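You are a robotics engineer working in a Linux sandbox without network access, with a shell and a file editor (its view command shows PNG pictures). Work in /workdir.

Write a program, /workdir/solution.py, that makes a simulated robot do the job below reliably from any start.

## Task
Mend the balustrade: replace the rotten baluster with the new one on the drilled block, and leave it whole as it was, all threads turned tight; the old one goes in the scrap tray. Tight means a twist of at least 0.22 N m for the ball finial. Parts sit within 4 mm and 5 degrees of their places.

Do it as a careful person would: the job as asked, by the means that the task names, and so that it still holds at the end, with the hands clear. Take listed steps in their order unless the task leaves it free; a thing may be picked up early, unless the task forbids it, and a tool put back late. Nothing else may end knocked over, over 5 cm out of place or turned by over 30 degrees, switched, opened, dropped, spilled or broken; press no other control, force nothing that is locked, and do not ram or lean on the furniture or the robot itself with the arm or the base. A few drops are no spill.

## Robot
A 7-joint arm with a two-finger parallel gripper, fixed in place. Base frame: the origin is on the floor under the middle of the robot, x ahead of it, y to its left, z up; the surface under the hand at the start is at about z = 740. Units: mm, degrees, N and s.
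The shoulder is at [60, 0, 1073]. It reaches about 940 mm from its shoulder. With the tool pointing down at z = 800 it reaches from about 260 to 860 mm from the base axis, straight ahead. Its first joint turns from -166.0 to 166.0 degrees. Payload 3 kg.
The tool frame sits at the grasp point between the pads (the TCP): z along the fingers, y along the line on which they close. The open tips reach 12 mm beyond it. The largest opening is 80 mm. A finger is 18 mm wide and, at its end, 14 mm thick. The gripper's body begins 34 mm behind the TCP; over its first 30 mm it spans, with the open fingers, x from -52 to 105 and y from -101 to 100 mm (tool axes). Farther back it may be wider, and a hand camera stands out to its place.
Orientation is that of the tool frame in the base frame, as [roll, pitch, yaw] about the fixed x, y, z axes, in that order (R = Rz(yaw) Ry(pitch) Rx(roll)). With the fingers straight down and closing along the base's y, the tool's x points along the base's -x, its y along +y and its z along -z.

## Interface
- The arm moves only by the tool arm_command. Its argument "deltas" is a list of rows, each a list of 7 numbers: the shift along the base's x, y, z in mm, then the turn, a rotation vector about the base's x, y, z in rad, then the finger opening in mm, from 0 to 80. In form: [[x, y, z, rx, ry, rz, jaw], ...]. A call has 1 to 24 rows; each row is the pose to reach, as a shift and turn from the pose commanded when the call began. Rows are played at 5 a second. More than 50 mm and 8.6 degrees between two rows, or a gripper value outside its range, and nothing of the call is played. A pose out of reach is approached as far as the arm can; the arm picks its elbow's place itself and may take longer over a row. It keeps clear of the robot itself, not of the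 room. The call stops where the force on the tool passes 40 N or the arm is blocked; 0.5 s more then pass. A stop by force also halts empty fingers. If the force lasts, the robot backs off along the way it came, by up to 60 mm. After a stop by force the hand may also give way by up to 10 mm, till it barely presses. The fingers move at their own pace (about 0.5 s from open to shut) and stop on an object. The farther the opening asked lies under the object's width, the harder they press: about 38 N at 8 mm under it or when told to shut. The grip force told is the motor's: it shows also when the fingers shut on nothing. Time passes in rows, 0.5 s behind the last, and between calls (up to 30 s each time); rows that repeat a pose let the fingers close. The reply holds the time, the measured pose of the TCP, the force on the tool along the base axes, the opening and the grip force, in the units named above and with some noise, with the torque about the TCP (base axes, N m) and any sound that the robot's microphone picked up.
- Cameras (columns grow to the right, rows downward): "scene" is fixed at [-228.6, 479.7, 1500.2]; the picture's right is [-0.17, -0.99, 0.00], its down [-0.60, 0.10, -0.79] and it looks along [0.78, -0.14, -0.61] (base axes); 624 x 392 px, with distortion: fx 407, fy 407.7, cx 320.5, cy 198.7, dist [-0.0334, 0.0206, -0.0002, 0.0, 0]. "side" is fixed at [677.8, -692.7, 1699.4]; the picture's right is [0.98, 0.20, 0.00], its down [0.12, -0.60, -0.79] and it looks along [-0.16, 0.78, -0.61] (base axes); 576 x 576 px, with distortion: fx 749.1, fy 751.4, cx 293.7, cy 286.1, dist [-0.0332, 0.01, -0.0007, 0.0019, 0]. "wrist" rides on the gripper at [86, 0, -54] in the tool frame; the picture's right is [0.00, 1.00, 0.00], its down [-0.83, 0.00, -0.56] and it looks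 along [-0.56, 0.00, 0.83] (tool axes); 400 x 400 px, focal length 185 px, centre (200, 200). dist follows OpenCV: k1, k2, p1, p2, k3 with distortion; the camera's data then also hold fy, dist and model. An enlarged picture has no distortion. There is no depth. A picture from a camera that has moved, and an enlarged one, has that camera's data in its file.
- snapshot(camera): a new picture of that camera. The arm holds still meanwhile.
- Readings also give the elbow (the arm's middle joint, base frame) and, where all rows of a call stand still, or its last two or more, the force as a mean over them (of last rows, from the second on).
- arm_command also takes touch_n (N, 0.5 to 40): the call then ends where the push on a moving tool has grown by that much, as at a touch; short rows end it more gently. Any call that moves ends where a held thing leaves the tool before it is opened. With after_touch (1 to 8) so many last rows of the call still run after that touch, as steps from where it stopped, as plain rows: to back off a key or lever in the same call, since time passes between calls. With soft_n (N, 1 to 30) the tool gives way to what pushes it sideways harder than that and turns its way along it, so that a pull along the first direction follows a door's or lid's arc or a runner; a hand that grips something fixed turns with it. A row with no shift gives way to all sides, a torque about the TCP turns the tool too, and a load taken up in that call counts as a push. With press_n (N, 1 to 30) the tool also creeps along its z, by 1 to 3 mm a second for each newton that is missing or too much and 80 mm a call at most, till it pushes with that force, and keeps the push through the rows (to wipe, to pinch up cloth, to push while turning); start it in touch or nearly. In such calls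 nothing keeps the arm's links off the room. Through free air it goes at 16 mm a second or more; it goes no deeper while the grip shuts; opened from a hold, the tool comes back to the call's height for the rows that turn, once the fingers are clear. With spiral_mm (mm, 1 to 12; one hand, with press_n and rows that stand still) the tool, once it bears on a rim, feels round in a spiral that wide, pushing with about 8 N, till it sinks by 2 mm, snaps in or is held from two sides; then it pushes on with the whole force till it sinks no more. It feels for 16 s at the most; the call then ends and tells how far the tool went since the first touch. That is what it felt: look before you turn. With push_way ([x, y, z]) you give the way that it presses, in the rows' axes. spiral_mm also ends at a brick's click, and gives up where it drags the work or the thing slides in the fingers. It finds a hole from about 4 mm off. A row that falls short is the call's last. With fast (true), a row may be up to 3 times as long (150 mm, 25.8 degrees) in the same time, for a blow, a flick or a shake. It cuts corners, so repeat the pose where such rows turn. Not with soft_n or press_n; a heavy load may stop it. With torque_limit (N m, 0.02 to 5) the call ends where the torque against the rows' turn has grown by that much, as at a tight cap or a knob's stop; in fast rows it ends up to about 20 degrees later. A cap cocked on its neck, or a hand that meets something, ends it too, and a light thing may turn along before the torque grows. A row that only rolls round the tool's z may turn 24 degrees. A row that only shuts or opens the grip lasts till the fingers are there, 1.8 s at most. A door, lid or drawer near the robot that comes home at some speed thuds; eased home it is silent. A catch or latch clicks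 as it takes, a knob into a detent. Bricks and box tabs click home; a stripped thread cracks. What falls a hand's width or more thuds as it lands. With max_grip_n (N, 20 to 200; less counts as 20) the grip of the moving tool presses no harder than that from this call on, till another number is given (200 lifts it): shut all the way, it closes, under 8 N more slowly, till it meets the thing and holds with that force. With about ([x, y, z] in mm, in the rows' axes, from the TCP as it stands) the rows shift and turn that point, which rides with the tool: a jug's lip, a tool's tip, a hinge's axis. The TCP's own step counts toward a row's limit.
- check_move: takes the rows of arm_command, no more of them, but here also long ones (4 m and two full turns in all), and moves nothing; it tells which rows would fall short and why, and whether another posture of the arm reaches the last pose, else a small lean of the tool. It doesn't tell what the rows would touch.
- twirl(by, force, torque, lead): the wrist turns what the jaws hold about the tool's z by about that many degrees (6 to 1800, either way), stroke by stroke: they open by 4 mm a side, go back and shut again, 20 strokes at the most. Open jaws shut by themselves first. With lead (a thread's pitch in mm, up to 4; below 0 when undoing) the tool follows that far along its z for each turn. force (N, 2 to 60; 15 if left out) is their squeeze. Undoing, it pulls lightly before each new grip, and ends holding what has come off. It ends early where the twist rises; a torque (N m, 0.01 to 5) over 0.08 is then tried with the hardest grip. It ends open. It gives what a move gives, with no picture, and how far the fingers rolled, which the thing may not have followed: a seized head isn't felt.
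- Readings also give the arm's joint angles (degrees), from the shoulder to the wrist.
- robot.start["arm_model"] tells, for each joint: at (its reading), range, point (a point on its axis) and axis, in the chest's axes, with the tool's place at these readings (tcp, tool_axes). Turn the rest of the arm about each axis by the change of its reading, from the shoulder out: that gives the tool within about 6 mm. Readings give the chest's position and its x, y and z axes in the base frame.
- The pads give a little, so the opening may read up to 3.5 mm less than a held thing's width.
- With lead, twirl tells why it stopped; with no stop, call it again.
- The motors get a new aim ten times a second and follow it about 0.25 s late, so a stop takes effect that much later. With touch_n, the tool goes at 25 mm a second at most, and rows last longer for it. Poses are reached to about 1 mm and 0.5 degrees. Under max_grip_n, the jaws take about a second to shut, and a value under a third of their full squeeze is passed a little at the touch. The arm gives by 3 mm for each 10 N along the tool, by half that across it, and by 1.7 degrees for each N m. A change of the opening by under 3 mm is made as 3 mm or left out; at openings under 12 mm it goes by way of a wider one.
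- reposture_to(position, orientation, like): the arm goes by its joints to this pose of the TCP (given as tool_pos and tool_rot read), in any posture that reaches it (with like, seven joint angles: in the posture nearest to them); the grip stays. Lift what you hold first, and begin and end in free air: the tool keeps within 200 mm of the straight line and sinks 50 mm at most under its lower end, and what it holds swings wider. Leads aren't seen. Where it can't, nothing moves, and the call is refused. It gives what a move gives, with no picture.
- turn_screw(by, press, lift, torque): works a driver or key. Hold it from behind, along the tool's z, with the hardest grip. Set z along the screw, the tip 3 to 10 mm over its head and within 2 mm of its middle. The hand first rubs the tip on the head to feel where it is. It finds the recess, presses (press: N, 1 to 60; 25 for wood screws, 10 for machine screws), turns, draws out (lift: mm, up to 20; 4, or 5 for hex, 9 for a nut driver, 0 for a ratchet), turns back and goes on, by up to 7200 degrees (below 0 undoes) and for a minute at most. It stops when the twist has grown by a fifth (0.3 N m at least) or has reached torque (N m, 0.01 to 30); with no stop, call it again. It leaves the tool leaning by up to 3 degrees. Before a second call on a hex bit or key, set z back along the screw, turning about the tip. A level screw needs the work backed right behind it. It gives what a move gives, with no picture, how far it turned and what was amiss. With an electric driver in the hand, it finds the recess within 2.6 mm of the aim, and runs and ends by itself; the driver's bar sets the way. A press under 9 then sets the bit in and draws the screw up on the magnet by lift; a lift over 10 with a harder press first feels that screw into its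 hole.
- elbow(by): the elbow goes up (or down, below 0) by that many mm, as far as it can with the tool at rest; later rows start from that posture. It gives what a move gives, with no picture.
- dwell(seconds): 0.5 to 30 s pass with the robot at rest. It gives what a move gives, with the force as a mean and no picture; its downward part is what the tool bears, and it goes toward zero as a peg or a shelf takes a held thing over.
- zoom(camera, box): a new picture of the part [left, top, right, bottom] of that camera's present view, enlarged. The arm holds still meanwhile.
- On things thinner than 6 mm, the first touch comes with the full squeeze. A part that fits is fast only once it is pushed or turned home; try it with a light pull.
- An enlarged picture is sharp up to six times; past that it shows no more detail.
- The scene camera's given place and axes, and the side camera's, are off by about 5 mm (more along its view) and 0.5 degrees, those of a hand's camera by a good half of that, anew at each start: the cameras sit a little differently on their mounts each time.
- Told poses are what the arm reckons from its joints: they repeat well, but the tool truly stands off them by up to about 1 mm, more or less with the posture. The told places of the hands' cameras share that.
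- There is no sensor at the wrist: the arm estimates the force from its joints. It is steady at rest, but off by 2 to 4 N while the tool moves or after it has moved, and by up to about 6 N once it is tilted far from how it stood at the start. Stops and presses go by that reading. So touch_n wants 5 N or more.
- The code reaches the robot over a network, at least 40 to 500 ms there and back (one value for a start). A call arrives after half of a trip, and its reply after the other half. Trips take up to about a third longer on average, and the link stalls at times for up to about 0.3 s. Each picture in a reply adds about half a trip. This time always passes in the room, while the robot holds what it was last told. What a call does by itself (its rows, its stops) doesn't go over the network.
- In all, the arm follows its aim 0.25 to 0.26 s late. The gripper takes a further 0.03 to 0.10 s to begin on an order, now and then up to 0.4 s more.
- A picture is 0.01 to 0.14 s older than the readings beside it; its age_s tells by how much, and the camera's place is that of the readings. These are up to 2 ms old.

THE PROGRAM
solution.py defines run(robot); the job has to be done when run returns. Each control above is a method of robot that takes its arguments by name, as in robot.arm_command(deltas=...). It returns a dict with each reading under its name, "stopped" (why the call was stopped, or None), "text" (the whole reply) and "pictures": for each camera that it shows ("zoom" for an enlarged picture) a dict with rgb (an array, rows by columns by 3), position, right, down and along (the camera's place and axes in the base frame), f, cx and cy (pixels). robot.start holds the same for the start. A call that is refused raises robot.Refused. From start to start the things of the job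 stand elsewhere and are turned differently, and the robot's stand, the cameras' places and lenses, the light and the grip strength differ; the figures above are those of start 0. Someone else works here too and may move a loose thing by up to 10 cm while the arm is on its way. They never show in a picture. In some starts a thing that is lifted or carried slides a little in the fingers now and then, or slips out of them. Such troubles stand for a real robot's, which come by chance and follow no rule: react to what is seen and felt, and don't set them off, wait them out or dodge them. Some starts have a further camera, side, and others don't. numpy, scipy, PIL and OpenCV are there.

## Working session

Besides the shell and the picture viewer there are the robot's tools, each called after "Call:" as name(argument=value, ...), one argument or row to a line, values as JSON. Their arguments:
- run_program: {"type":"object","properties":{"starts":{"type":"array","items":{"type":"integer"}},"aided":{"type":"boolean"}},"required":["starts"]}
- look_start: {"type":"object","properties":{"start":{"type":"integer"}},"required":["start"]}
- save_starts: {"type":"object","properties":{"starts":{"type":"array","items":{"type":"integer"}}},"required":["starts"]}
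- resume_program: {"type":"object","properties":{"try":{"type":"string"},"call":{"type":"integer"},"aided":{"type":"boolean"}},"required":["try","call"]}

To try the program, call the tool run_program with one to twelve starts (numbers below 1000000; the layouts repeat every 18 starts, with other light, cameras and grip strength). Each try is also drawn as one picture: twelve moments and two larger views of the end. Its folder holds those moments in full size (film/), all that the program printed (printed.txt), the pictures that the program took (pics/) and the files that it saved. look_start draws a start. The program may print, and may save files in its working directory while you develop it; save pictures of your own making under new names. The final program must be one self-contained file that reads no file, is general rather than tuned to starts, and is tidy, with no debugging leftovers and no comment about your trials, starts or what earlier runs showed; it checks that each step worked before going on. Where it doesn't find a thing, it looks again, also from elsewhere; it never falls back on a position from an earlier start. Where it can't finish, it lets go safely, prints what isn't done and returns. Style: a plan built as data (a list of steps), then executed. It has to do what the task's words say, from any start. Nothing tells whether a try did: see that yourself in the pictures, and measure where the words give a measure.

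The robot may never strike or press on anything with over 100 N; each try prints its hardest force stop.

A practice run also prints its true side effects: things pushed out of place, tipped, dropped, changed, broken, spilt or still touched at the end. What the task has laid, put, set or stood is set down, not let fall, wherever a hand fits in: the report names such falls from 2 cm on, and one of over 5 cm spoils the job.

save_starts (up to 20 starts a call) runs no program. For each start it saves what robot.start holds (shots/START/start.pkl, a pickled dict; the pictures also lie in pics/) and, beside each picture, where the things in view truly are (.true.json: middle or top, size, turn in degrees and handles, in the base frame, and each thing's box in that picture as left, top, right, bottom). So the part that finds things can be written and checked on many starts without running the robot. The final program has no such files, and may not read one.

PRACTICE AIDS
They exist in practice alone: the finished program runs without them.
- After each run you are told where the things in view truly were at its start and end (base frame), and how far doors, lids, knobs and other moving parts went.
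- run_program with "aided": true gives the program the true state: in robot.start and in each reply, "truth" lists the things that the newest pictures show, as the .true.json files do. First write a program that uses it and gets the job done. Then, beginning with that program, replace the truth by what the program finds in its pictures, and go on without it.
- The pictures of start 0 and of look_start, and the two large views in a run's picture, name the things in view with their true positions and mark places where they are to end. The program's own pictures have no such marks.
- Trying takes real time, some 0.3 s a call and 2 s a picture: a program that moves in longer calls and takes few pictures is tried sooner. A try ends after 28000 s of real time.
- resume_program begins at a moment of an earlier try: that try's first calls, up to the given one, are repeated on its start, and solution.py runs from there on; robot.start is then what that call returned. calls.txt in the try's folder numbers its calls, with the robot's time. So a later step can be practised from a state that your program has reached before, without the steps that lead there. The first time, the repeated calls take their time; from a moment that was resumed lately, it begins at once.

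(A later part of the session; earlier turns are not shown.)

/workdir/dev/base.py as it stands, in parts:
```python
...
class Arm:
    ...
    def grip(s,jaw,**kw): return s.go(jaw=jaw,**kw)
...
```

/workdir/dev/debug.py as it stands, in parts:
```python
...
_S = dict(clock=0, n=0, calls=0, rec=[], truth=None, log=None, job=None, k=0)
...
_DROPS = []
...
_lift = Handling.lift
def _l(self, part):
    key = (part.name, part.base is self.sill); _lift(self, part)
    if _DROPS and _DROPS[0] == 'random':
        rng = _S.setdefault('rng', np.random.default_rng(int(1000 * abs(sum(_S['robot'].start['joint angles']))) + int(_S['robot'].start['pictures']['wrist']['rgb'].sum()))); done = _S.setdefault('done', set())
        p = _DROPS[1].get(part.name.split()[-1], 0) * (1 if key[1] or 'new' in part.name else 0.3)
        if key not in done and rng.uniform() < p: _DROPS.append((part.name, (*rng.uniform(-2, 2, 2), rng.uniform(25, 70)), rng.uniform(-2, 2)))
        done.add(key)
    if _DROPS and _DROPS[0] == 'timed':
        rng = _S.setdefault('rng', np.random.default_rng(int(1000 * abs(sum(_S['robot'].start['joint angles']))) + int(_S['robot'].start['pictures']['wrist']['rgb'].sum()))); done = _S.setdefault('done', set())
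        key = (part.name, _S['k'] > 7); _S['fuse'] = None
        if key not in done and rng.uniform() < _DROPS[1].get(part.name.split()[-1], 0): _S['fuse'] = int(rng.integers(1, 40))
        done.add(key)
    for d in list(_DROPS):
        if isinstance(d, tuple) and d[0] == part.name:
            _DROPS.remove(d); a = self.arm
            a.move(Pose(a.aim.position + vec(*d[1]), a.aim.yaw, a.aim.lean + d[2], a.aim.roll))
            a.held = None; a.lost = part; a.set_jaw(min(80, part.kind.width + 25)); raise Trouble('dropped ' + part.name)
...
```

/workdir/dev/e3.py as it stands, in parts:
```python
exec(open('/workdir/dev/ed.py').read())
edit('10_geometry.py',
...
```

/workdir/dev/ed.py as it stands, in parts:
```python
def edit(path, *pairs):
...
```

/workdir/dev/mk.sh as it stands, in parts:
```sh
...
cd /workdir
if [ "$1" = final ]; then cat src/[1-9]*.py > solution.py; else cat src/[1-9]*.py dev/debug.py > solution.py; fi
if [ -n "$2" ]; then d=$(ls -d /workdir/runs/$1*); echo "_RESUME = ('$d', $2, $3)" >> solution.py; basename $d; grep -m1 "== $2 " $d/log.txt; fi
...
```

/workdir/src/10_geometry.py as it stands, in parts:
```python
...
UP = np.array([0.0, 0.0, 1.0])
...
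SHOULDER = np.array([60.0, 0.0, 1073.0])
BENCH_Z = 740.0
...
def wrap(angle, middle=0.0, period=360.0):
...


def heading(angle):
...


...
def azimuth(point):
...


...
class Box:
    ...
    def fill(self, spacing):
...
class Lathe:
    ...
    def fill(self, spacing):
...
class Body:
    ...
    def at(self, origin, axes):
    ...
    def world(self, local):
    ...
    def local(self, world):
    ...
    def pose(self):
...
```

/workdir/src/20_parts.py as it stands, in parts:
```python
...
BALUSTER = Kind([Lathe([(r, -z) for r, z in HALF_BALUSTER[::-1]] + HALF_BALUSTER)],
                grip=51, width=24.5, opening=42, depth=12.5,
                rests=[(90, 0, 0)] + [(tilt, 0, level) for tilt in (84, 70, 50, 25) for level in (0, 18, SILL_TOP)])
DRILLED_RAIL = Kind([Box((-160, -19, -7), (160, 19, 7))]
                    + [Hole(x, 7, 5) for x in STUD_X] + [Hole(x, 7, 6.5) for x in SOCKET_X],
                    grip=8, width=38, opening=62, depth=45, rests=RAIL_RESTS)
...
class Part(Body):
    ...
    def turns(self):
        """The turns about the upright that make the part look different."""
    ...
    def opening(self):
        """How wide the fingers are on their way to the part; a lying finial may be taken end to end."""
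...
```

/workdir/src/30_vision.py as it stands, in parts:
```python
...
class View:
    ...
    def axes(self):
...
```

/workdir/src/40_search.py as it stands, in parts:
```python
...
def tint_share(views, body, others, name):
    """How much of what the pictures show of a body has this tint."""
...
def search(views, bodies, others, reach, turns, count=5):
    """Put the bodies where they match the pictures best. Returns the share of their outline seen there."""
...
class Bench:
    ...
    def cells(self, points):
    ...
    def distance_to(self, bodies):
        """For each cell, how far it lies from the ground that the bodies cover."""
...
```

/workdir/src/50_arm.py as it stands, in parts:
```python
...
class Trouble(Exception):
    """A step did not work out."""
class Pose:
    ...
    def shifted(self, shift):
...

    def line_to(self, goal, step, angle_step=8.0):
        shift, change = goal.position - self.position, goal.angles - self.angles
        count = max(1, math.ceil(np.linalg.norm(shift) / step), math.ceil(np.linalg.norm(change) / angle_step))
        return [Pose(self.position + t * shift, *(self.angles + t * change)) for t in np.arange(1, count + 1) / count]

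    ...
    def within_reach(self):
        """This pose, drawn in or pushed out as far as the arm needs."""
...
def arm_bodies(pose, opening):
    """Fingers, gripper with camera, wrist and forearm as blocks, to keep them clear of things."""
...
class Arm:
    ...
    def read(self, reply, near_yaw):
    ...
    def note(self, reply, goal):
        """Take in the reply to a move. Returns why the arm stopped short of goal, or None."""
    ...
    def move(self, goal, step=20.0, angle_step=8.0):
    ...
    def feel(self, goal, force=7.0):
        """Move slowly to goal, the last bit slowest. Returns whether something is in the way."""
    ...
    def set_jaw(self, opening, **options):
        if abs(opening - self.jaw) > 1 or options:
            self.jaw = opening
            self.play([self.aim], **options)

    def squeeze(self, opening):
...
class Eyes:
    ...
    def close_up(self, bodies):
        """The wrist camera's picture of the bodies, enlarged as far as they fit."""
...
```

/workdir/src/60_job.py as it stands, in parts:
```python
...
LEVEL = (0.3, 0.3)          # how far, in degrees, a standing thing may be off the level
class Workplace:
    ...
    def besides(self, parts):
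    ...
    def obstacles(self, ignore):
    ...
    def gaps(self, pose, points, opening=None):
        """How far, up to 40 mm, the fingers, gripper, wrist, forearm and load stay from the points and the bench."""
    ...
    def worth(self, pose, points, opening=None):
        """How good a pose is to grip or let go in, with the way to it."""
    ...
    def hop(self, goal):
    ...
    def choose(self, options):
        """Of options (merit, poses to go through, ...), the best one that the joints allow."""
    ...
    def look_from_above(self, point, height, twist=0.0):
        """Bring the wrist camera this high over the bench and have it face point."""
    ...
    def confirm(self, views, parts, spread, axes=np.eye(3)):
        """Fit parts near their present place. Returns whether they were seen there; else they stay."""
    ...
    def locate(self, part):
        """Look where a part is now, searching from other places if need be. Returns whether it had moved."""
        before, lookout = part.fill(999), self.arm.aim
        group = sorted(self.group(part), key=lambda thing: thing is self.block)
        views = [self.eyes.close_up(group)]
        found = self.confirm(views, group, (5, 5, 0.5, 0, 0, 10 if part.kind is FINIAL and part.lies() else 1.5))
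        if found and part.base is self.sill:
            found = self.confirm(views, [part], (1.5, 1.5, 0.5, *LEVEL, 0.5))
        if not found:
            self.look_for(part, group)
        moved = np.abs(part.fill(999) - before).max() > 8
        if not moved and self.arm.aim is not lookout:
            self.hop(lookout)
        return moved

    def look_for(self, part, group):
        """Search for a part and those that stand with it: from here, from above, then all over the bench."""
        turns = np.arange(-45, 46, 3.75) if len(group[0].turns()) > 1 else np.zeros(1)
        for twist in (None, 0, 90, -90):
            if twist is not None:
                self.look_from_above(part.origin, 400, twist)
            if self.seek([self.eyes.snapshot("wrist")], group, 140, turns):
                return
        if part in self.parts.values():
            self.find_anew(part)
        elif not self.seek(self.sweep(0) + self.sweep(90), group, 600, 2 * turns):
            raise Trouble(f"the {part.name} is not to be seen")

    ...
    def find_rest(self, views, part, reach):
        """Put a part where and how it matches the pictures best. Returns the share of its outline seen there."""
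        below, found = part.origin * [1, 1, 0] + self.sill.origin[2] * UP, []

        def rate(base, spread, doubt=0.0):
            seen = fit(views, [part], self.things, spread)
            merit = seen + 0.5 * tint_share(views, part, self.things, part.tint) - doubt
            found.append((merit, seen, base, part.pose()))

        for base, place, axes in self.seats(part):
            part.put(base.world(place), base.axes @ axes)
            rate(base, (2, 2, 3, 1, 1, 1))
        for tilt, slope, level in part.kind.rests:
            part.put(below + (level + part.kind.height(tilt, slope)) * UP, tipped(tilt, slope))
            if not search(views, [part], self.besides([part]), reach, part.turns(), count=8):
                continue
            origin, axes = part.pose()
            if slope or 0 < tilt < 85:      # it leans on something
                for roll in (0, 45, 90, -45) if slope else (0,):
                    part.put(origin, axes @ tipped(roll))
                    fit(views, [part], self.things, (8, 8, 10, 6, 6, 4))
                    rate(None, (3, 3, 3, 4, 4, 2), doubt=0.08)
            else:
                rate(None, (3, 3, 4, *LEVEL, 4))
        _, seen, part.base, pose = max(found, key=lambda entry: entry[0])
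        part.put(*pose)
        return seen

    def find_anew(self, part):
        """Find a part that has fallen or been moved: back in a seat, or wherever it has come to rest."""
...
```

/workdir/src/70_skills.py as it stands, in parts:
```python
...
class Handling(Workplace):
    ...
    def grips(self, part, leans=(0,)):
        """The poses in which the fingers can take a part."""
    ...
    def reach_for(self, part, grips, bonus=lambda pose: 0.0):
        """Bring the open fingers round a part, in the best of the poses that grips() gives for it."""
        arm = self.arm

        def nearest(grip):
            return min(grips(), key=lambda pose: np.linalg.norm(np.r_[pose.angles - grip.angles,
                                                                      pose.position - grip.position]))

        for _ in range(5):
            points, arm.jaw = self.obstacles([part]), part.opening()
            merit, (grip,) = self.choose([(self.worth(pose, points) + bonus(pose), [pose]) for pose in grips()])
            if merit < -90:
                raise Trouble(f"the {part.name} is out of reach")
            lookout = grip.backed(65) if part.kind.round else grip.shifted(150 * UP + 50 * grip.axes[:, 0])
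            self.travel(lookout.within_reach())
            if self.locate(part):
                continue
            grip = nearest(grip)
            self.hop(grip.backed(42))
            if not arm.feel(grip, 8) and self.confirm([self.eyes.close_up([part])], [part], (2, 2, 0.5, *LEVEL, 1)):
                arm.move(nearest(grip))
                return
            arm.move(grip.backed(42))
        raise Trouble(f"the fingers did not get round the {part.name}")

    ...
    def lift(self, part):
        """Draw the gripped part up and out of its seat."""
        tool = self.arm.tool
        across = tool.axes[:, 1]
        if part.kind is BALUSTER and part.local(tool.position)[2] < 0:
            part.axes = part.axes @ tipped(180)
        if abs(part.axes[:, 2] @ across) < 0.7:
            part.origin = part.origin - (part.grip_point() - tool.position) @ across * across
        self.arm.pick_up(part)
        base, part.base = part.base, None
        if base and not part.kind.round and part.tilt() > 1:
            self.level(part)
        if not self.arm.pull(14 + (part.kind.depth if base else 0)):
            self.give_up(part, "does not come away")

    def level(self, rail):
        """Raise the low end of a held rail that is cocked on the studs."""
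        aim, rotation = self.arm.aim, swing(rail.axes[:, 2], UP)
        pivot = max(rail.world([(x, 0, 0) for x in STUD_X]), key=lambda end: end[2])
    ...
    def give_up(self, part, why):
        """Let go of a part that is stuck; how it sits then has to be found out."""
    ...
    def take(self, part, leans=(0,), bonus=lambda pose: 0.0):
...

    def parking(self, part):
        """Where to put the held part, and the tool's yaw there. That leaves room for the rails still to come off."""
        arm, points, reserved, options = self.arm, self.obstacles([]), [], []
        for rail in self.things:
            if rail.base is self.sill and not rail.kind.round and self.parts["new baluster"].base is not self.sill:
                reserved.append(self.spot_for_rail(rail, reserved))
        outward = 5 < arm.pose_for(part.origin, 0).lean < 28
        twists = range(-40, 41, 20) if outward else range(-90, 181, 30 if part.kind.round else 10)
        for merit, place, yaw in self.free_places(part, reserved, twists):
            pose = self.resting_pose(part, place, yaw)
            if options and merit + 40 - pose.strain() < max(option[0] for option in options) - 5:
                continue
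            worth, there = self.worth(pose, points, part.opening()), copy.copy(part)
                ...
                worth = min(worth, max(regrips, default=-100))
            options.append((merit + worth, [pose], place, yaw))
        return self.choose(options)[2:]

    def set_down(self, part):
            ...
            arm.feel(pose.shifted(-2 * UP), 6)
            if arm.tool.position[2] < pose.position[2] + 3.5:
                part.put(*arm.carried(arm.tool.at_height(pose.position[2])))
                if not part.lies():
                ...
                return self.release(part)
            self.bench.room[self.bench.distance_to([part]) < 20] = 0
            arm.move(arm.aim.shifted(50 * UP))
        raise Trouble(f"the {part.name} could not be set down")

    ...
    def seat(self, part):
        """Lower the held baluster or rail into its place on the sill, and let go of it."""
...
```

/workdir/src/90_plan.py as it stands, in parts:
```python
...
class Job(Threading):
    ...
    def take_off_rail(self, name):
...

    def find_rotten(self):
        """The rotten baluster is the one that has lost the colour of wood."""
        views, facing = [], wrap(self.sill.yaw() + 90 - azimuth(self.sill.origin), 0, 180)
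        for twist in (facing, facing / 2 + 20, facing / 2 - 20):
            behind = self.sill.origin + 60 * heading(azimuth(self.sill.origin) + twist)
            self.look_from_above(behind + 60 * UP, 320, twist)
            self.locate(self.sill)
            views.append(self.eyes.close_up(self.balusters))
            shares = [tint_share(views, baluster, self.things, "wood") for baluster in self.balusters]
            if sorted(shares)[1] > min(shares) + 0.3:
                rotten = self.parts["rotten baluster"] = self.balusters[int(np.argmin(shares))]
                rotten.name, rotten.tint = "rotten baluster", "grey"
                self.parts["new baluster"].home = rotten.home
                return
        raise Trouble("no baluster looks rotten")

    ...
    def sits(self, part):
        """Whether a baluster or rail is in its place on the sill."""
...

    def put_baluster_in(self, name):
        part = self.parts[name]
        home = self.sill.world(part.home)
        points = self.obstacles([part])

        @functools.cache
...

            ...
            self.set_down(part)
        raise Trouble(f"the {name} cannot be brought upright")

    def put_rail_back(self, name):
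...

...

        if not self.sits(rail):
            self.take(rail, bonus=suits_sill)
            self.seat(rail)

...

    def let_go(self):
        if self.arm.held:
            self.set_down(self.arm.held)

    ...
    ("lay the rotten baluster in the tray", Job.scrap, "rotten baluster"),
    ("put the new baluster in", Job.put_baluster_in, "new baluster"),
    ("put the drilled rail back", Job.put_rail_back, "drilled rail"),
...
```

```bash
cd /workdir && cp -r src dev/src_v5 && cat dev/ed.py && python3 - <<'E'
exec(open('/workdir/dev/ed.py').read())
edit('src/70_skills.py',
('''        arm = self.arm

        def nearest(grip):
            return min(grips(), key=lambda pose: np.linalg.norm(np.r_[pose.angles - grip.angles,
                                                                      pose.position - grip.position]))

        for _ in range(5):
            points, arm.jaw = self.obstacles([part]), part.opening()
            merit, (grip,) = self.choose([(self.worth(pose, points) + bonus(pose), [pose]) for pose in grips()])
''','''        arm, blocked = self.arm, []

        def nearest(grip):
            return min(grips(), key=grip.apart_from)

        def promise(pose):
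            return bonus(pose) - sum(max(0, 60 - pose.apart_from(other)) for other in blocked)

        for _ in range(6):
            points, arm.jaw = self.obstacles([part]), part.opening()
            merit, (grip,) = self.choose([(self.worth(pose, points) + promise(pose), [pose]) for pose in grips()])
'''),
('''            if not arm.feel(grip, 8) and self.confirm([self.eyes.close_up([part])], [part], (2, 2, 0.5, *LEVEL, 1)):
                arm.move(nearest(grip))
                return
''','''            if arm.feel(grip, 8):
                blocked += [grip] if part.base is not self.sill else []
            elif self.confirm([self.eyes.close_up([part])], [part], (2, 2, 0.5, *LEVEL, 1)):
                return arm.move(nearest(grip))
'''),
('''        """Draw the gripped part up and out of its seat."""''','''        """Draw the gripped part up and out of its seat, and from the balustrade out to the open side."""'''),
('''            self.give_up(part, "does not come away")
''','''            self.give_up(part, "does not come away")
        if base is self.sill:
            front = self.sill.axes[:, 1] * np.sign(self.sill.local(SHOULDER)[1])
            self.hop(self.arm.aim.shifted(90 * front).within_reach())
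'''),
('''    def parking(self, part):
        """Where to put the held part, and the tool's yaw there. That leaves room for the rails still to come off."""
        arm, points, reserved, options = self.arm, self.obstacles([]), [], []
''','''    def parking(self, part, shunned):
        """Where to put the held part, and the tool's yaw there. That leaves room for the rails still to come off."""
        arm, points, reserved, options = self.arm, self.obstacles([]), list(shunned), []
'''),
('''            options.append((merit + worth, [pose], place, yaw))''','''            options.append((merit + min(worth, 3 * worth), [pose], place, yaw))'''),
('''        arm = self.arm
        for _ in range(3):
            place, yaw = self.parking(part)
''','''        arm, shunned = self.arm, []
        for leeway in (3.5, 3.5, 18):
            place, yaw = self.parking(part, shunned)
'''),
('''            if arm.tool.position[2] < pose.position[2] + 3.5:
''','''            fingertips = arm_bodies(arm.tool, arm.opening)[0].fill(999)[:, 2].min()
            if arm.tool.position[2] < pose.position[2] + leeway or fingertips < BENCH_Z + 2:
'''),
('''            self.bench.room[self.bench.distance_to([part]) < 20] = 0
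''','''            shunned.append(part.at(*part.pose()))
'''))
edit('src/50_arm.py',
('''    def line_to(self, goal''','''    def apart_from(self, other):
        """How much two poses differ; a degree counts as a millimetre."""
        return np.linalg.norm(np.r_[self.position - other.position, self.angles - other.angles])

    def line_to(self, goal'''),
('''        self.jaw = opening
        self.note(self.robot.arm_command(deltas=[[0.0] * 6 + [float(step)] for step in steps], max_grip_n=200), self.aim)
''','''        rows, self.jaw = [[0.0] * 6 + [float(step)] for step in steps], opening
        self.note(self.robot.arm_command(deltas=rows, max_grip_n=200), self.aim)
'''))
E
grep -n "def at\b" -A8 src/10_geometry.py; grep -n "def fit(" -A60 src/30_vision.py
```

```text
def edit(path, *pairs):
    path='/workdir/src/'+path if '/' not in path else path
    s=open(path).read()
    for a,b in pairs:
        assert s.count(a)==1,(path,a[:80],s.count(a))
        s=s.replace(a,b)
    open(path,'w').write(s)
def between(path,start,end,new):
    path='/workdir/src/'+path
    s=open(path).read(); assert s.count(start)==1,(start,s.count(start)); i=s.index(start); j=s.index(end,i+1) if end else len(s)
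    open(path,'w').write(s[:i]+new+s[j:])
226:    def at(self, origin, axes):
227-        return Body(self.name, self.solids, origin, axes, self.tint)
228-
229-    def world(self, local):
230-        return self.origin + np.asarray(local, float) @ self.axes.T
231-
232-    def local(self, world):
233-        return (world - self.origin) @ self.axes
234-
166:def fit(views, bodies, others, spread, axes=np.eye(3), camera=None):
167-    """Move the bodies together until their outlines lie on the edges in the pictures.
168-
169-    spread is how far the pose may be off: mm along the axes, then degrees about them. With camera,
170-    that camera's seat is corrected too. Returns the share of the outline that was seen, counted
171-    for the direction in which it holds the bodies worst.
172-    """
173-    lead, others = bodies[0], [b for b in others if b not in bodies]
174-    sigma = np.r_[spread[:3], np.radians(spread[3:]), (3.0,) * 3, (0.006,) * 3] + 1e-7
175-    if camera is None:
176-        sigma[6:] = 1e-7
177-    frame = np.kron(np.eye(2), axes)
178-    extent = np.linalg.norm(lead.fill(200) - lead.origin, axis=1).max()
179-    widest = max(3.0, 1.3 * (sigma[:3].max() + extent * sigma[3:6].max()))
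180-    total = np.zeros(12)
181-    for stage, reach in enumerate((widest, min(widest, 5.0), 3.0, 2.0)):
182-        outlines = [(view, view.outline(bodies, others)) for view in views]
183-        searches = [EdgeSearch(view, rows, lead, reach) for view, rows in outlines if len(rows) > 5]
184-        if not searches:
185-            return 0.0
186-        change = np.zeros(12)
187-        if stage == 0:
188-            random, width = np.random.default_rng(0), sigma[:6]
189-            for _ in range(4):
190-                tried = change[:6] + np.vstack([np.zeros(6), random.uniform(-1, 1, (2500, 6))]) * width
191-                change[:6] = tried[np.argmax(sum(s.score(tried @ frame.T) for s in searches))]
192-                width = width * 0.45
193-        slopes = np.vstack([np.c_[s.by_body @ frame, s.by_camera * (camera is not None)] for s in searches])
194-        offsets, worth = (np.vstack(x) for x in zip(*(s.peaks() for s in searches)))
195-        noise, weight = (np.concatenate([getattr(s, k) for s in searches]) for k in ("noise", "weight"))
196-        for blur in np.geomspace(reach / 3, reach / 12, 8):
197-            miss = offsets - (slopes @ change)[:, None]
198-            share = worth * np.exp(-0.5 * miss ** 2 / (blur ** 2 + 2 * noise[:, None] ** 2))
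199-            share /= share.sum(1, keepdims=True) + 0.15
200-            w = 0.2 * weight / noise ** 2
201-            normal = (slopes.T * (w * share.sum(1))) @ slopes + np.diag(sigma ** -2.0)
202-            pull = slopes.T @ (w * (share * offsets).sum(1)) - total / sigma ** 2
203-            change = sigma * np.linalg.solve(normal * np.outer(sigma, sigma), pull * sigma)
204-        total += change
205-        motion = frame @ change[:6]
206-        move_together(bodies, lead.origin.copy(), motion[:3], turn(motion[3:]))
207-        if camera is not None:
208-            camera.shift = camera.shift + camera.rotation @ change[6:9]
209-            camera.rotation = camera.rotation @ turn(change[9:])
210-    on_edge = ((np.abs(miss) < 0.3 + 2 * noise[:, None]) & (worth > 0.3)).any(1)
211-    holds = weight[:, None] * (slopes[:, :3] @ axes.T @ lead.axes) ** 2
212-    return min(on_edge @ weight / (weight.sum() + 3), ((on_edge @ holds + 4) / (holds.sum(0) + 5)).min())
213-
214-
```

```bash
cd /workdir && python3 - <<'E'
exec(open('/workdir/dev/ed.py').read())
edit('src/70_skills.py',
('''blocked += [grip] if part.base is not self.sill else []''','''blocked.append(grip)'''),
('''        if base is self.sill:
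            front = self.sill.axes[:, 1] * np.sign(self.sill.local(SHOULDER)[1])
            self.hop(self.arm.aim.shifted(90 * front).within_reach())
''','''        front = self.sill.axes[:, 1] * np.sign(self.sill.local(SHOULDER)[1])
        aside = self.arm.aim.shifted(90 * front + 15 * UP).within_reach()
        if base is self.sill and self.gaps(aside, self.obstacles([])).min() > 25:
            self.hop(aside)
'''))
edit('src/60_job.py',
('''        if found and part.base is self.sill:
            found = self.confirm(views, [part], (1.5, 1.5, 0.5, *LEVEL, 0.5))
        if not found:
            self.look_for(part, group)
''','''        if not found:
            self.look_for(part, group)
        elif part.base is self.sill and not self.confirm(views, [part], (1.5, 1.5, 0.5, *LEVEL, 0.5)):
            self.find_anew(part) if part.kind is BALUSTER else self.look_for(part, group)
'''),
('''        if part in self.parts.values():
            self.find_anew(part)''','''        if part.kind.rests:
            self.find_anew(part)'''),
('''            if not search(views, [part], self.besides([part]), reach, part.turns(), count=8):
                continue
''','''            seen = search(views, [part], self.besides([part]), reach, part.turns(), count=8)
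            if not seen or self.bench and not self.bench.inland[self.bench.cells(part.origin)]:
                continue
'''))
edit('src/90_plan.py',
('''    def find_rotten(self):
        """The rotten baluster is the one that has lost the colour of wood."""
        views, facing = [], wrap(self.sill.yaw() + 90 - azimuth(self.sill.origin), 0, 180)
        for twist in (facing, facing / 2 + 20, facing / 2 - 20):
            behind = self.sill.origin + 60 * heading(azimuth(self.sill.origin) + twist)
            self.look_from_above(behind + 60 * UP, 320, twist)
            self.locate(self.sill)
            views.append(self.eyes.close_up(self.balusters))
            shares = [tint_share(views, baluster, self.things, "wood") for baluster in self.balusters]
            if sorted(shares)[1] > min(shares) + 0.3:
                rotten = self.parts["rotten baluster"] = self.balusters[int(np.argmin(shares))]
                rotten.name, rotten.tint = "rotten baluster", "grey"
                self.parts["new baluster"].home = rotten.home
                return
''','''    def views_of_balusters(self):
        """More and more pictures of the row of balusters, each from another side."""
        views, facing = [], wrap(self.sill.yaw() + 90 - azimuth(self.sill.origin), 0, 180)
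        for twist in (facing, facing / 2 + 20, facing / 2 - 20):
            behind = self.sill.origin + 60 * heading(azimuth(self.sill.origin) + twist)
            self.look_from_above(behind + 60 * UP, 320, twist)
            self.locate(self.sill)
            views.append(self.eyes.close_up(self.balusters))
            yield views

    def find_rotten(self):
        """The rotten baluster is the one that has lost the colour of wood."""
        for views in self.views_of_balusters():
            shares = [tint_share(views, baluster, self.things, "wood") for baluster in self.balusters]
            if sorted(shares)[1] > min(shares) + 0.3:
                number, new = int(np.argmin(shares)), self.parts["new baluster"]
                rotten = self.parts["rotten baluster"] = self.balusters[number]
                rotten.name, rotten.tint = "rotten baluster", "grey"
                self.balusters[number], new.home = new, rotten.home
                return
'''),
('''    def put_baluster_in(self, name):
        part = self.parts[name]
        home = self.sill.world(part.home)
        points = self.obstacles([part])
''','''    def stand_in_socket(self, part):
        home, points = self.sill.world(part.home), self.obstacles([part])
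'''),
('''        raise Trouble(f"the {name} cannot be brought upright")
''','''        raise Trouble(f"the {part.name} cannot be brought upright")

    def fill_sockets(self):
        """Stand each baluster in its socket that is not there yet, or not any more, and look that all stand."""
        for _ in range(4):
            for baluster in sorted(self.balusters, key=lambda part: part is not self.arm.held):
                self.stand_in_socket(baluster)
            askew = self.balusters
            for views in self.views_of_balusters():
                askew = [part for part in askew if not self.confirm(views[-1:], [part], (1, 1, 0.7, 1, 1, 0))]
                if not askew:
                    return
            for baluster in askew:
                self.find_anew(baluster)
            if all(map(self.sits, askew)):
                return
        raise Trouble("the balusters do not stand in their sockets")
'''),
('''        if not self.sits(rail):
            self.take(rail, bonus=suits_sill)
''','''        if rail.kind is DRILLED_RAIL and rail.fallen:       # it may have knocked a baluster askew
            self.take_off_rail(name)
            self.fill_sockets()
        if not self.sits(rail):
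            self.take(rail, bonus=suits_sill)
'''),
('''Job.put_baluster_in, "new baluster"),''','''Job.fill_sockets),'''),
('''    def let_go(self):
        if self.arm.held:''','''    def let_go(self):
        if self.arm.held:'''))
E
grep -n "def sits" -A6 src/90_plan.py; grep -n "def confirm" -A9 src/60_job.py
```

```text
64:    def sits(self, part):
65-        """Whether a baluster or rail is in its place on the sill."""
66-        ends = np.array([(-100, 0, 0), (100, 0, 0)]) * (not part.kind.round)
67-        off = np.abs(self.sill.local(part.world(ends)) - ends - part.home).max()
68-        return part.base is self.sill and off < 3 and not part.fallen
69-
70-    def stand_in_socket(self, part):
152:    def confirm(self, views, parts, spread, axes=np.eye(3)):
153-        """Fit parts near their present place. Returns whether they were seen there; else they stay."""
154-        poses = [part.pose() for part in parts]
155-        if fit(views, parts, self.things, spread, axes) > GOOD_FIT:
156-            return True
157-        for part, pose in zip(parts, poses):
158-            part.put(*pose)
159-        return False
160-
161-    def locate(self, part):
```

```bash
cd /workdir && python3 - <<'E'
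exec(open('/workdir/dev/ed.py').read())
edit('src/60_job.py',
('''        if not found:
            self.look_for(part, group)
        elif part.base is self.sill and not self.confirm(views, [part], (1.5, 1.5, 0.5, *LEVEL, 0.5)):
            self.find_anew(part) if part.kind is BALUSTER else self.look_for(part, group)
''','''        missing = found and part.base is self.sill and not self.confirm(views, [part], (1.5, 1.5, 0.5, *LEVEL, 0.5))
        if missing and part.kind is BALUSTER:
            self.find_anew(part)
        elif missing or not found:
            self.look_for(part, group)
'''))
edit('src/90_plan.py',
('''    def fill_sockets(self):
        """Stand each baluster in its socket that is not there yet, or not any more, and look that all stand."""
''','''    def put_baluster_in(self, name):
        self.stand_in_socket(self.parts[name])

    def check_balusters(self):
        """Look that each baluster stands in its socket, and put back any that has been knocked askew."""
'''),
('''        if rail.kind is DRILLED_RAIL and rail.fallen:       # it may have knocked a baluster askew
            self.take_off_rail(name)
            self.fill_sockets()
        if not self.sits(rail):
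            self.take(rail, bonus=suits_sill)
            self.seat(rail)
''','''        if self.sits(rail):
            return
        if rail.kind is DRILLED_RAIL:
            self.take_off_rail(name)    # in case it has fallen onto the balusters
            self.check_balusters()
        self.take(rail, bonus=suits_sill)
        self.seat(rail)
'''),
('''Job.fill_sockets),''','''Job.put_baluster_in, "new baluster"),'''))
edit('dev/debug.py',
('''_S['fuse'] = int(rng.integers(1, 40))''','''_S['fuse'] = int(1 + rng.exponential(8))'''),
('''    key = (part.name, part.base is self.sill); _lift(self, part)
''','''    key = (part.name, part.base is self.sill)
    if _DROPS and _DROPS[0] == 'timed':
        rng = _S.setdefault('rng', np.random.default_rng(int(1000 * abs(sum(_S['robot'].start['joint angles']))) + int(_S['robot'].start['pictures']['wrist']['rgb'].sum()))); done = _S.setdefault('done', set())
        key = (part.name, _S['k'] > 7); _S['fuse'] = None
        if key not in done and rng.uniform() < _DROPS[1].get(part.name.split()[-1] + ('_back' if key[1] else ''), _DROPS[1].get(part.name.split()[-1], 0)): _S['fuse'] = int(1 + rng.exponential(8))
        done.add(key)
    _lift(self, part)
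'''))
s=open('dev/debug.py').read()
i=s.index("    if _DROPS and _DROPS[0] == 'random':"); j=s.index("    for d in list(_DROPS):")
open('dev/debug.py','w').write(s[:i]+s[j:])
E
sed -n '/^_lift/,/^Arm.follow/p' dev/debug.py | cut -c1-150; sh dev/mk.sh; cat dev/sum.sh
```

```text
_lift = Handling.lift
def _l(self, part):
    key = (part.name, part.base is self.sill)
    if _DROPS and _DROPS[0] == 'timed':
        rng = _S.setdefault('rng', np.random.default_rng(int(1000 * abs(sum(_S['robot'].start['joint angles']))) + int(_S['robot'].start['pictures']['
        key = (part.name, _S['k'] > 7); _S['fuse'] = None
        if key not in done and rng.uniform() < _DROPS[1].get(part.name.split()[-1] + ('_back' if key[1] else ''), _DROPS[1].get(part.name.split()[-1],
        done.add(key)
    _lift(self, part)
    for d in list(_DROPS):
        if isinstance(d, tuple) and d[0] == part.name:
            _DROPS.remove(d); a = self.arm
            a.move(Pose(a.aim.position + vec(*d[1]), a.aim.yaw, a.aim.lean + d[2], a.aim.roll))
            a.held = None; a.lost = part; a.set_jaw(min(80, part.kind.width + 25)); raise Trouble('dropped ' + part.name)
Handling.lift = _l
_follow = Arm.follow
def _f(self, poses):
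    if self.held and _S.get('fuse'):
        if _S['fuse'] <= len(poses):
            _follow(self, poses[:_S['fuse']]); _S['fuse'] = None; part = self.lost = self.held; self.held = None; part.fallen = True
            self.set_jaw(min(80, part.kind.width + 25)); raise Trouble('dropped %s at %s' % (part.name, self.tool.position.round()))
        _S['fuse'] -= len(poses)
    return _follow(self, poses)
Arm.follow = _f
# sum.sh RUNPREFIX : step times and troubles
for d in /workdir/runs/$1*; do echo "$(basename $d): $(grep '== ' $d/log.txt | awk '{printf "%s@%d ", $4, $1}')"; grep '!!' $d/log.txt | cut -c1-150 | head -8; done
```

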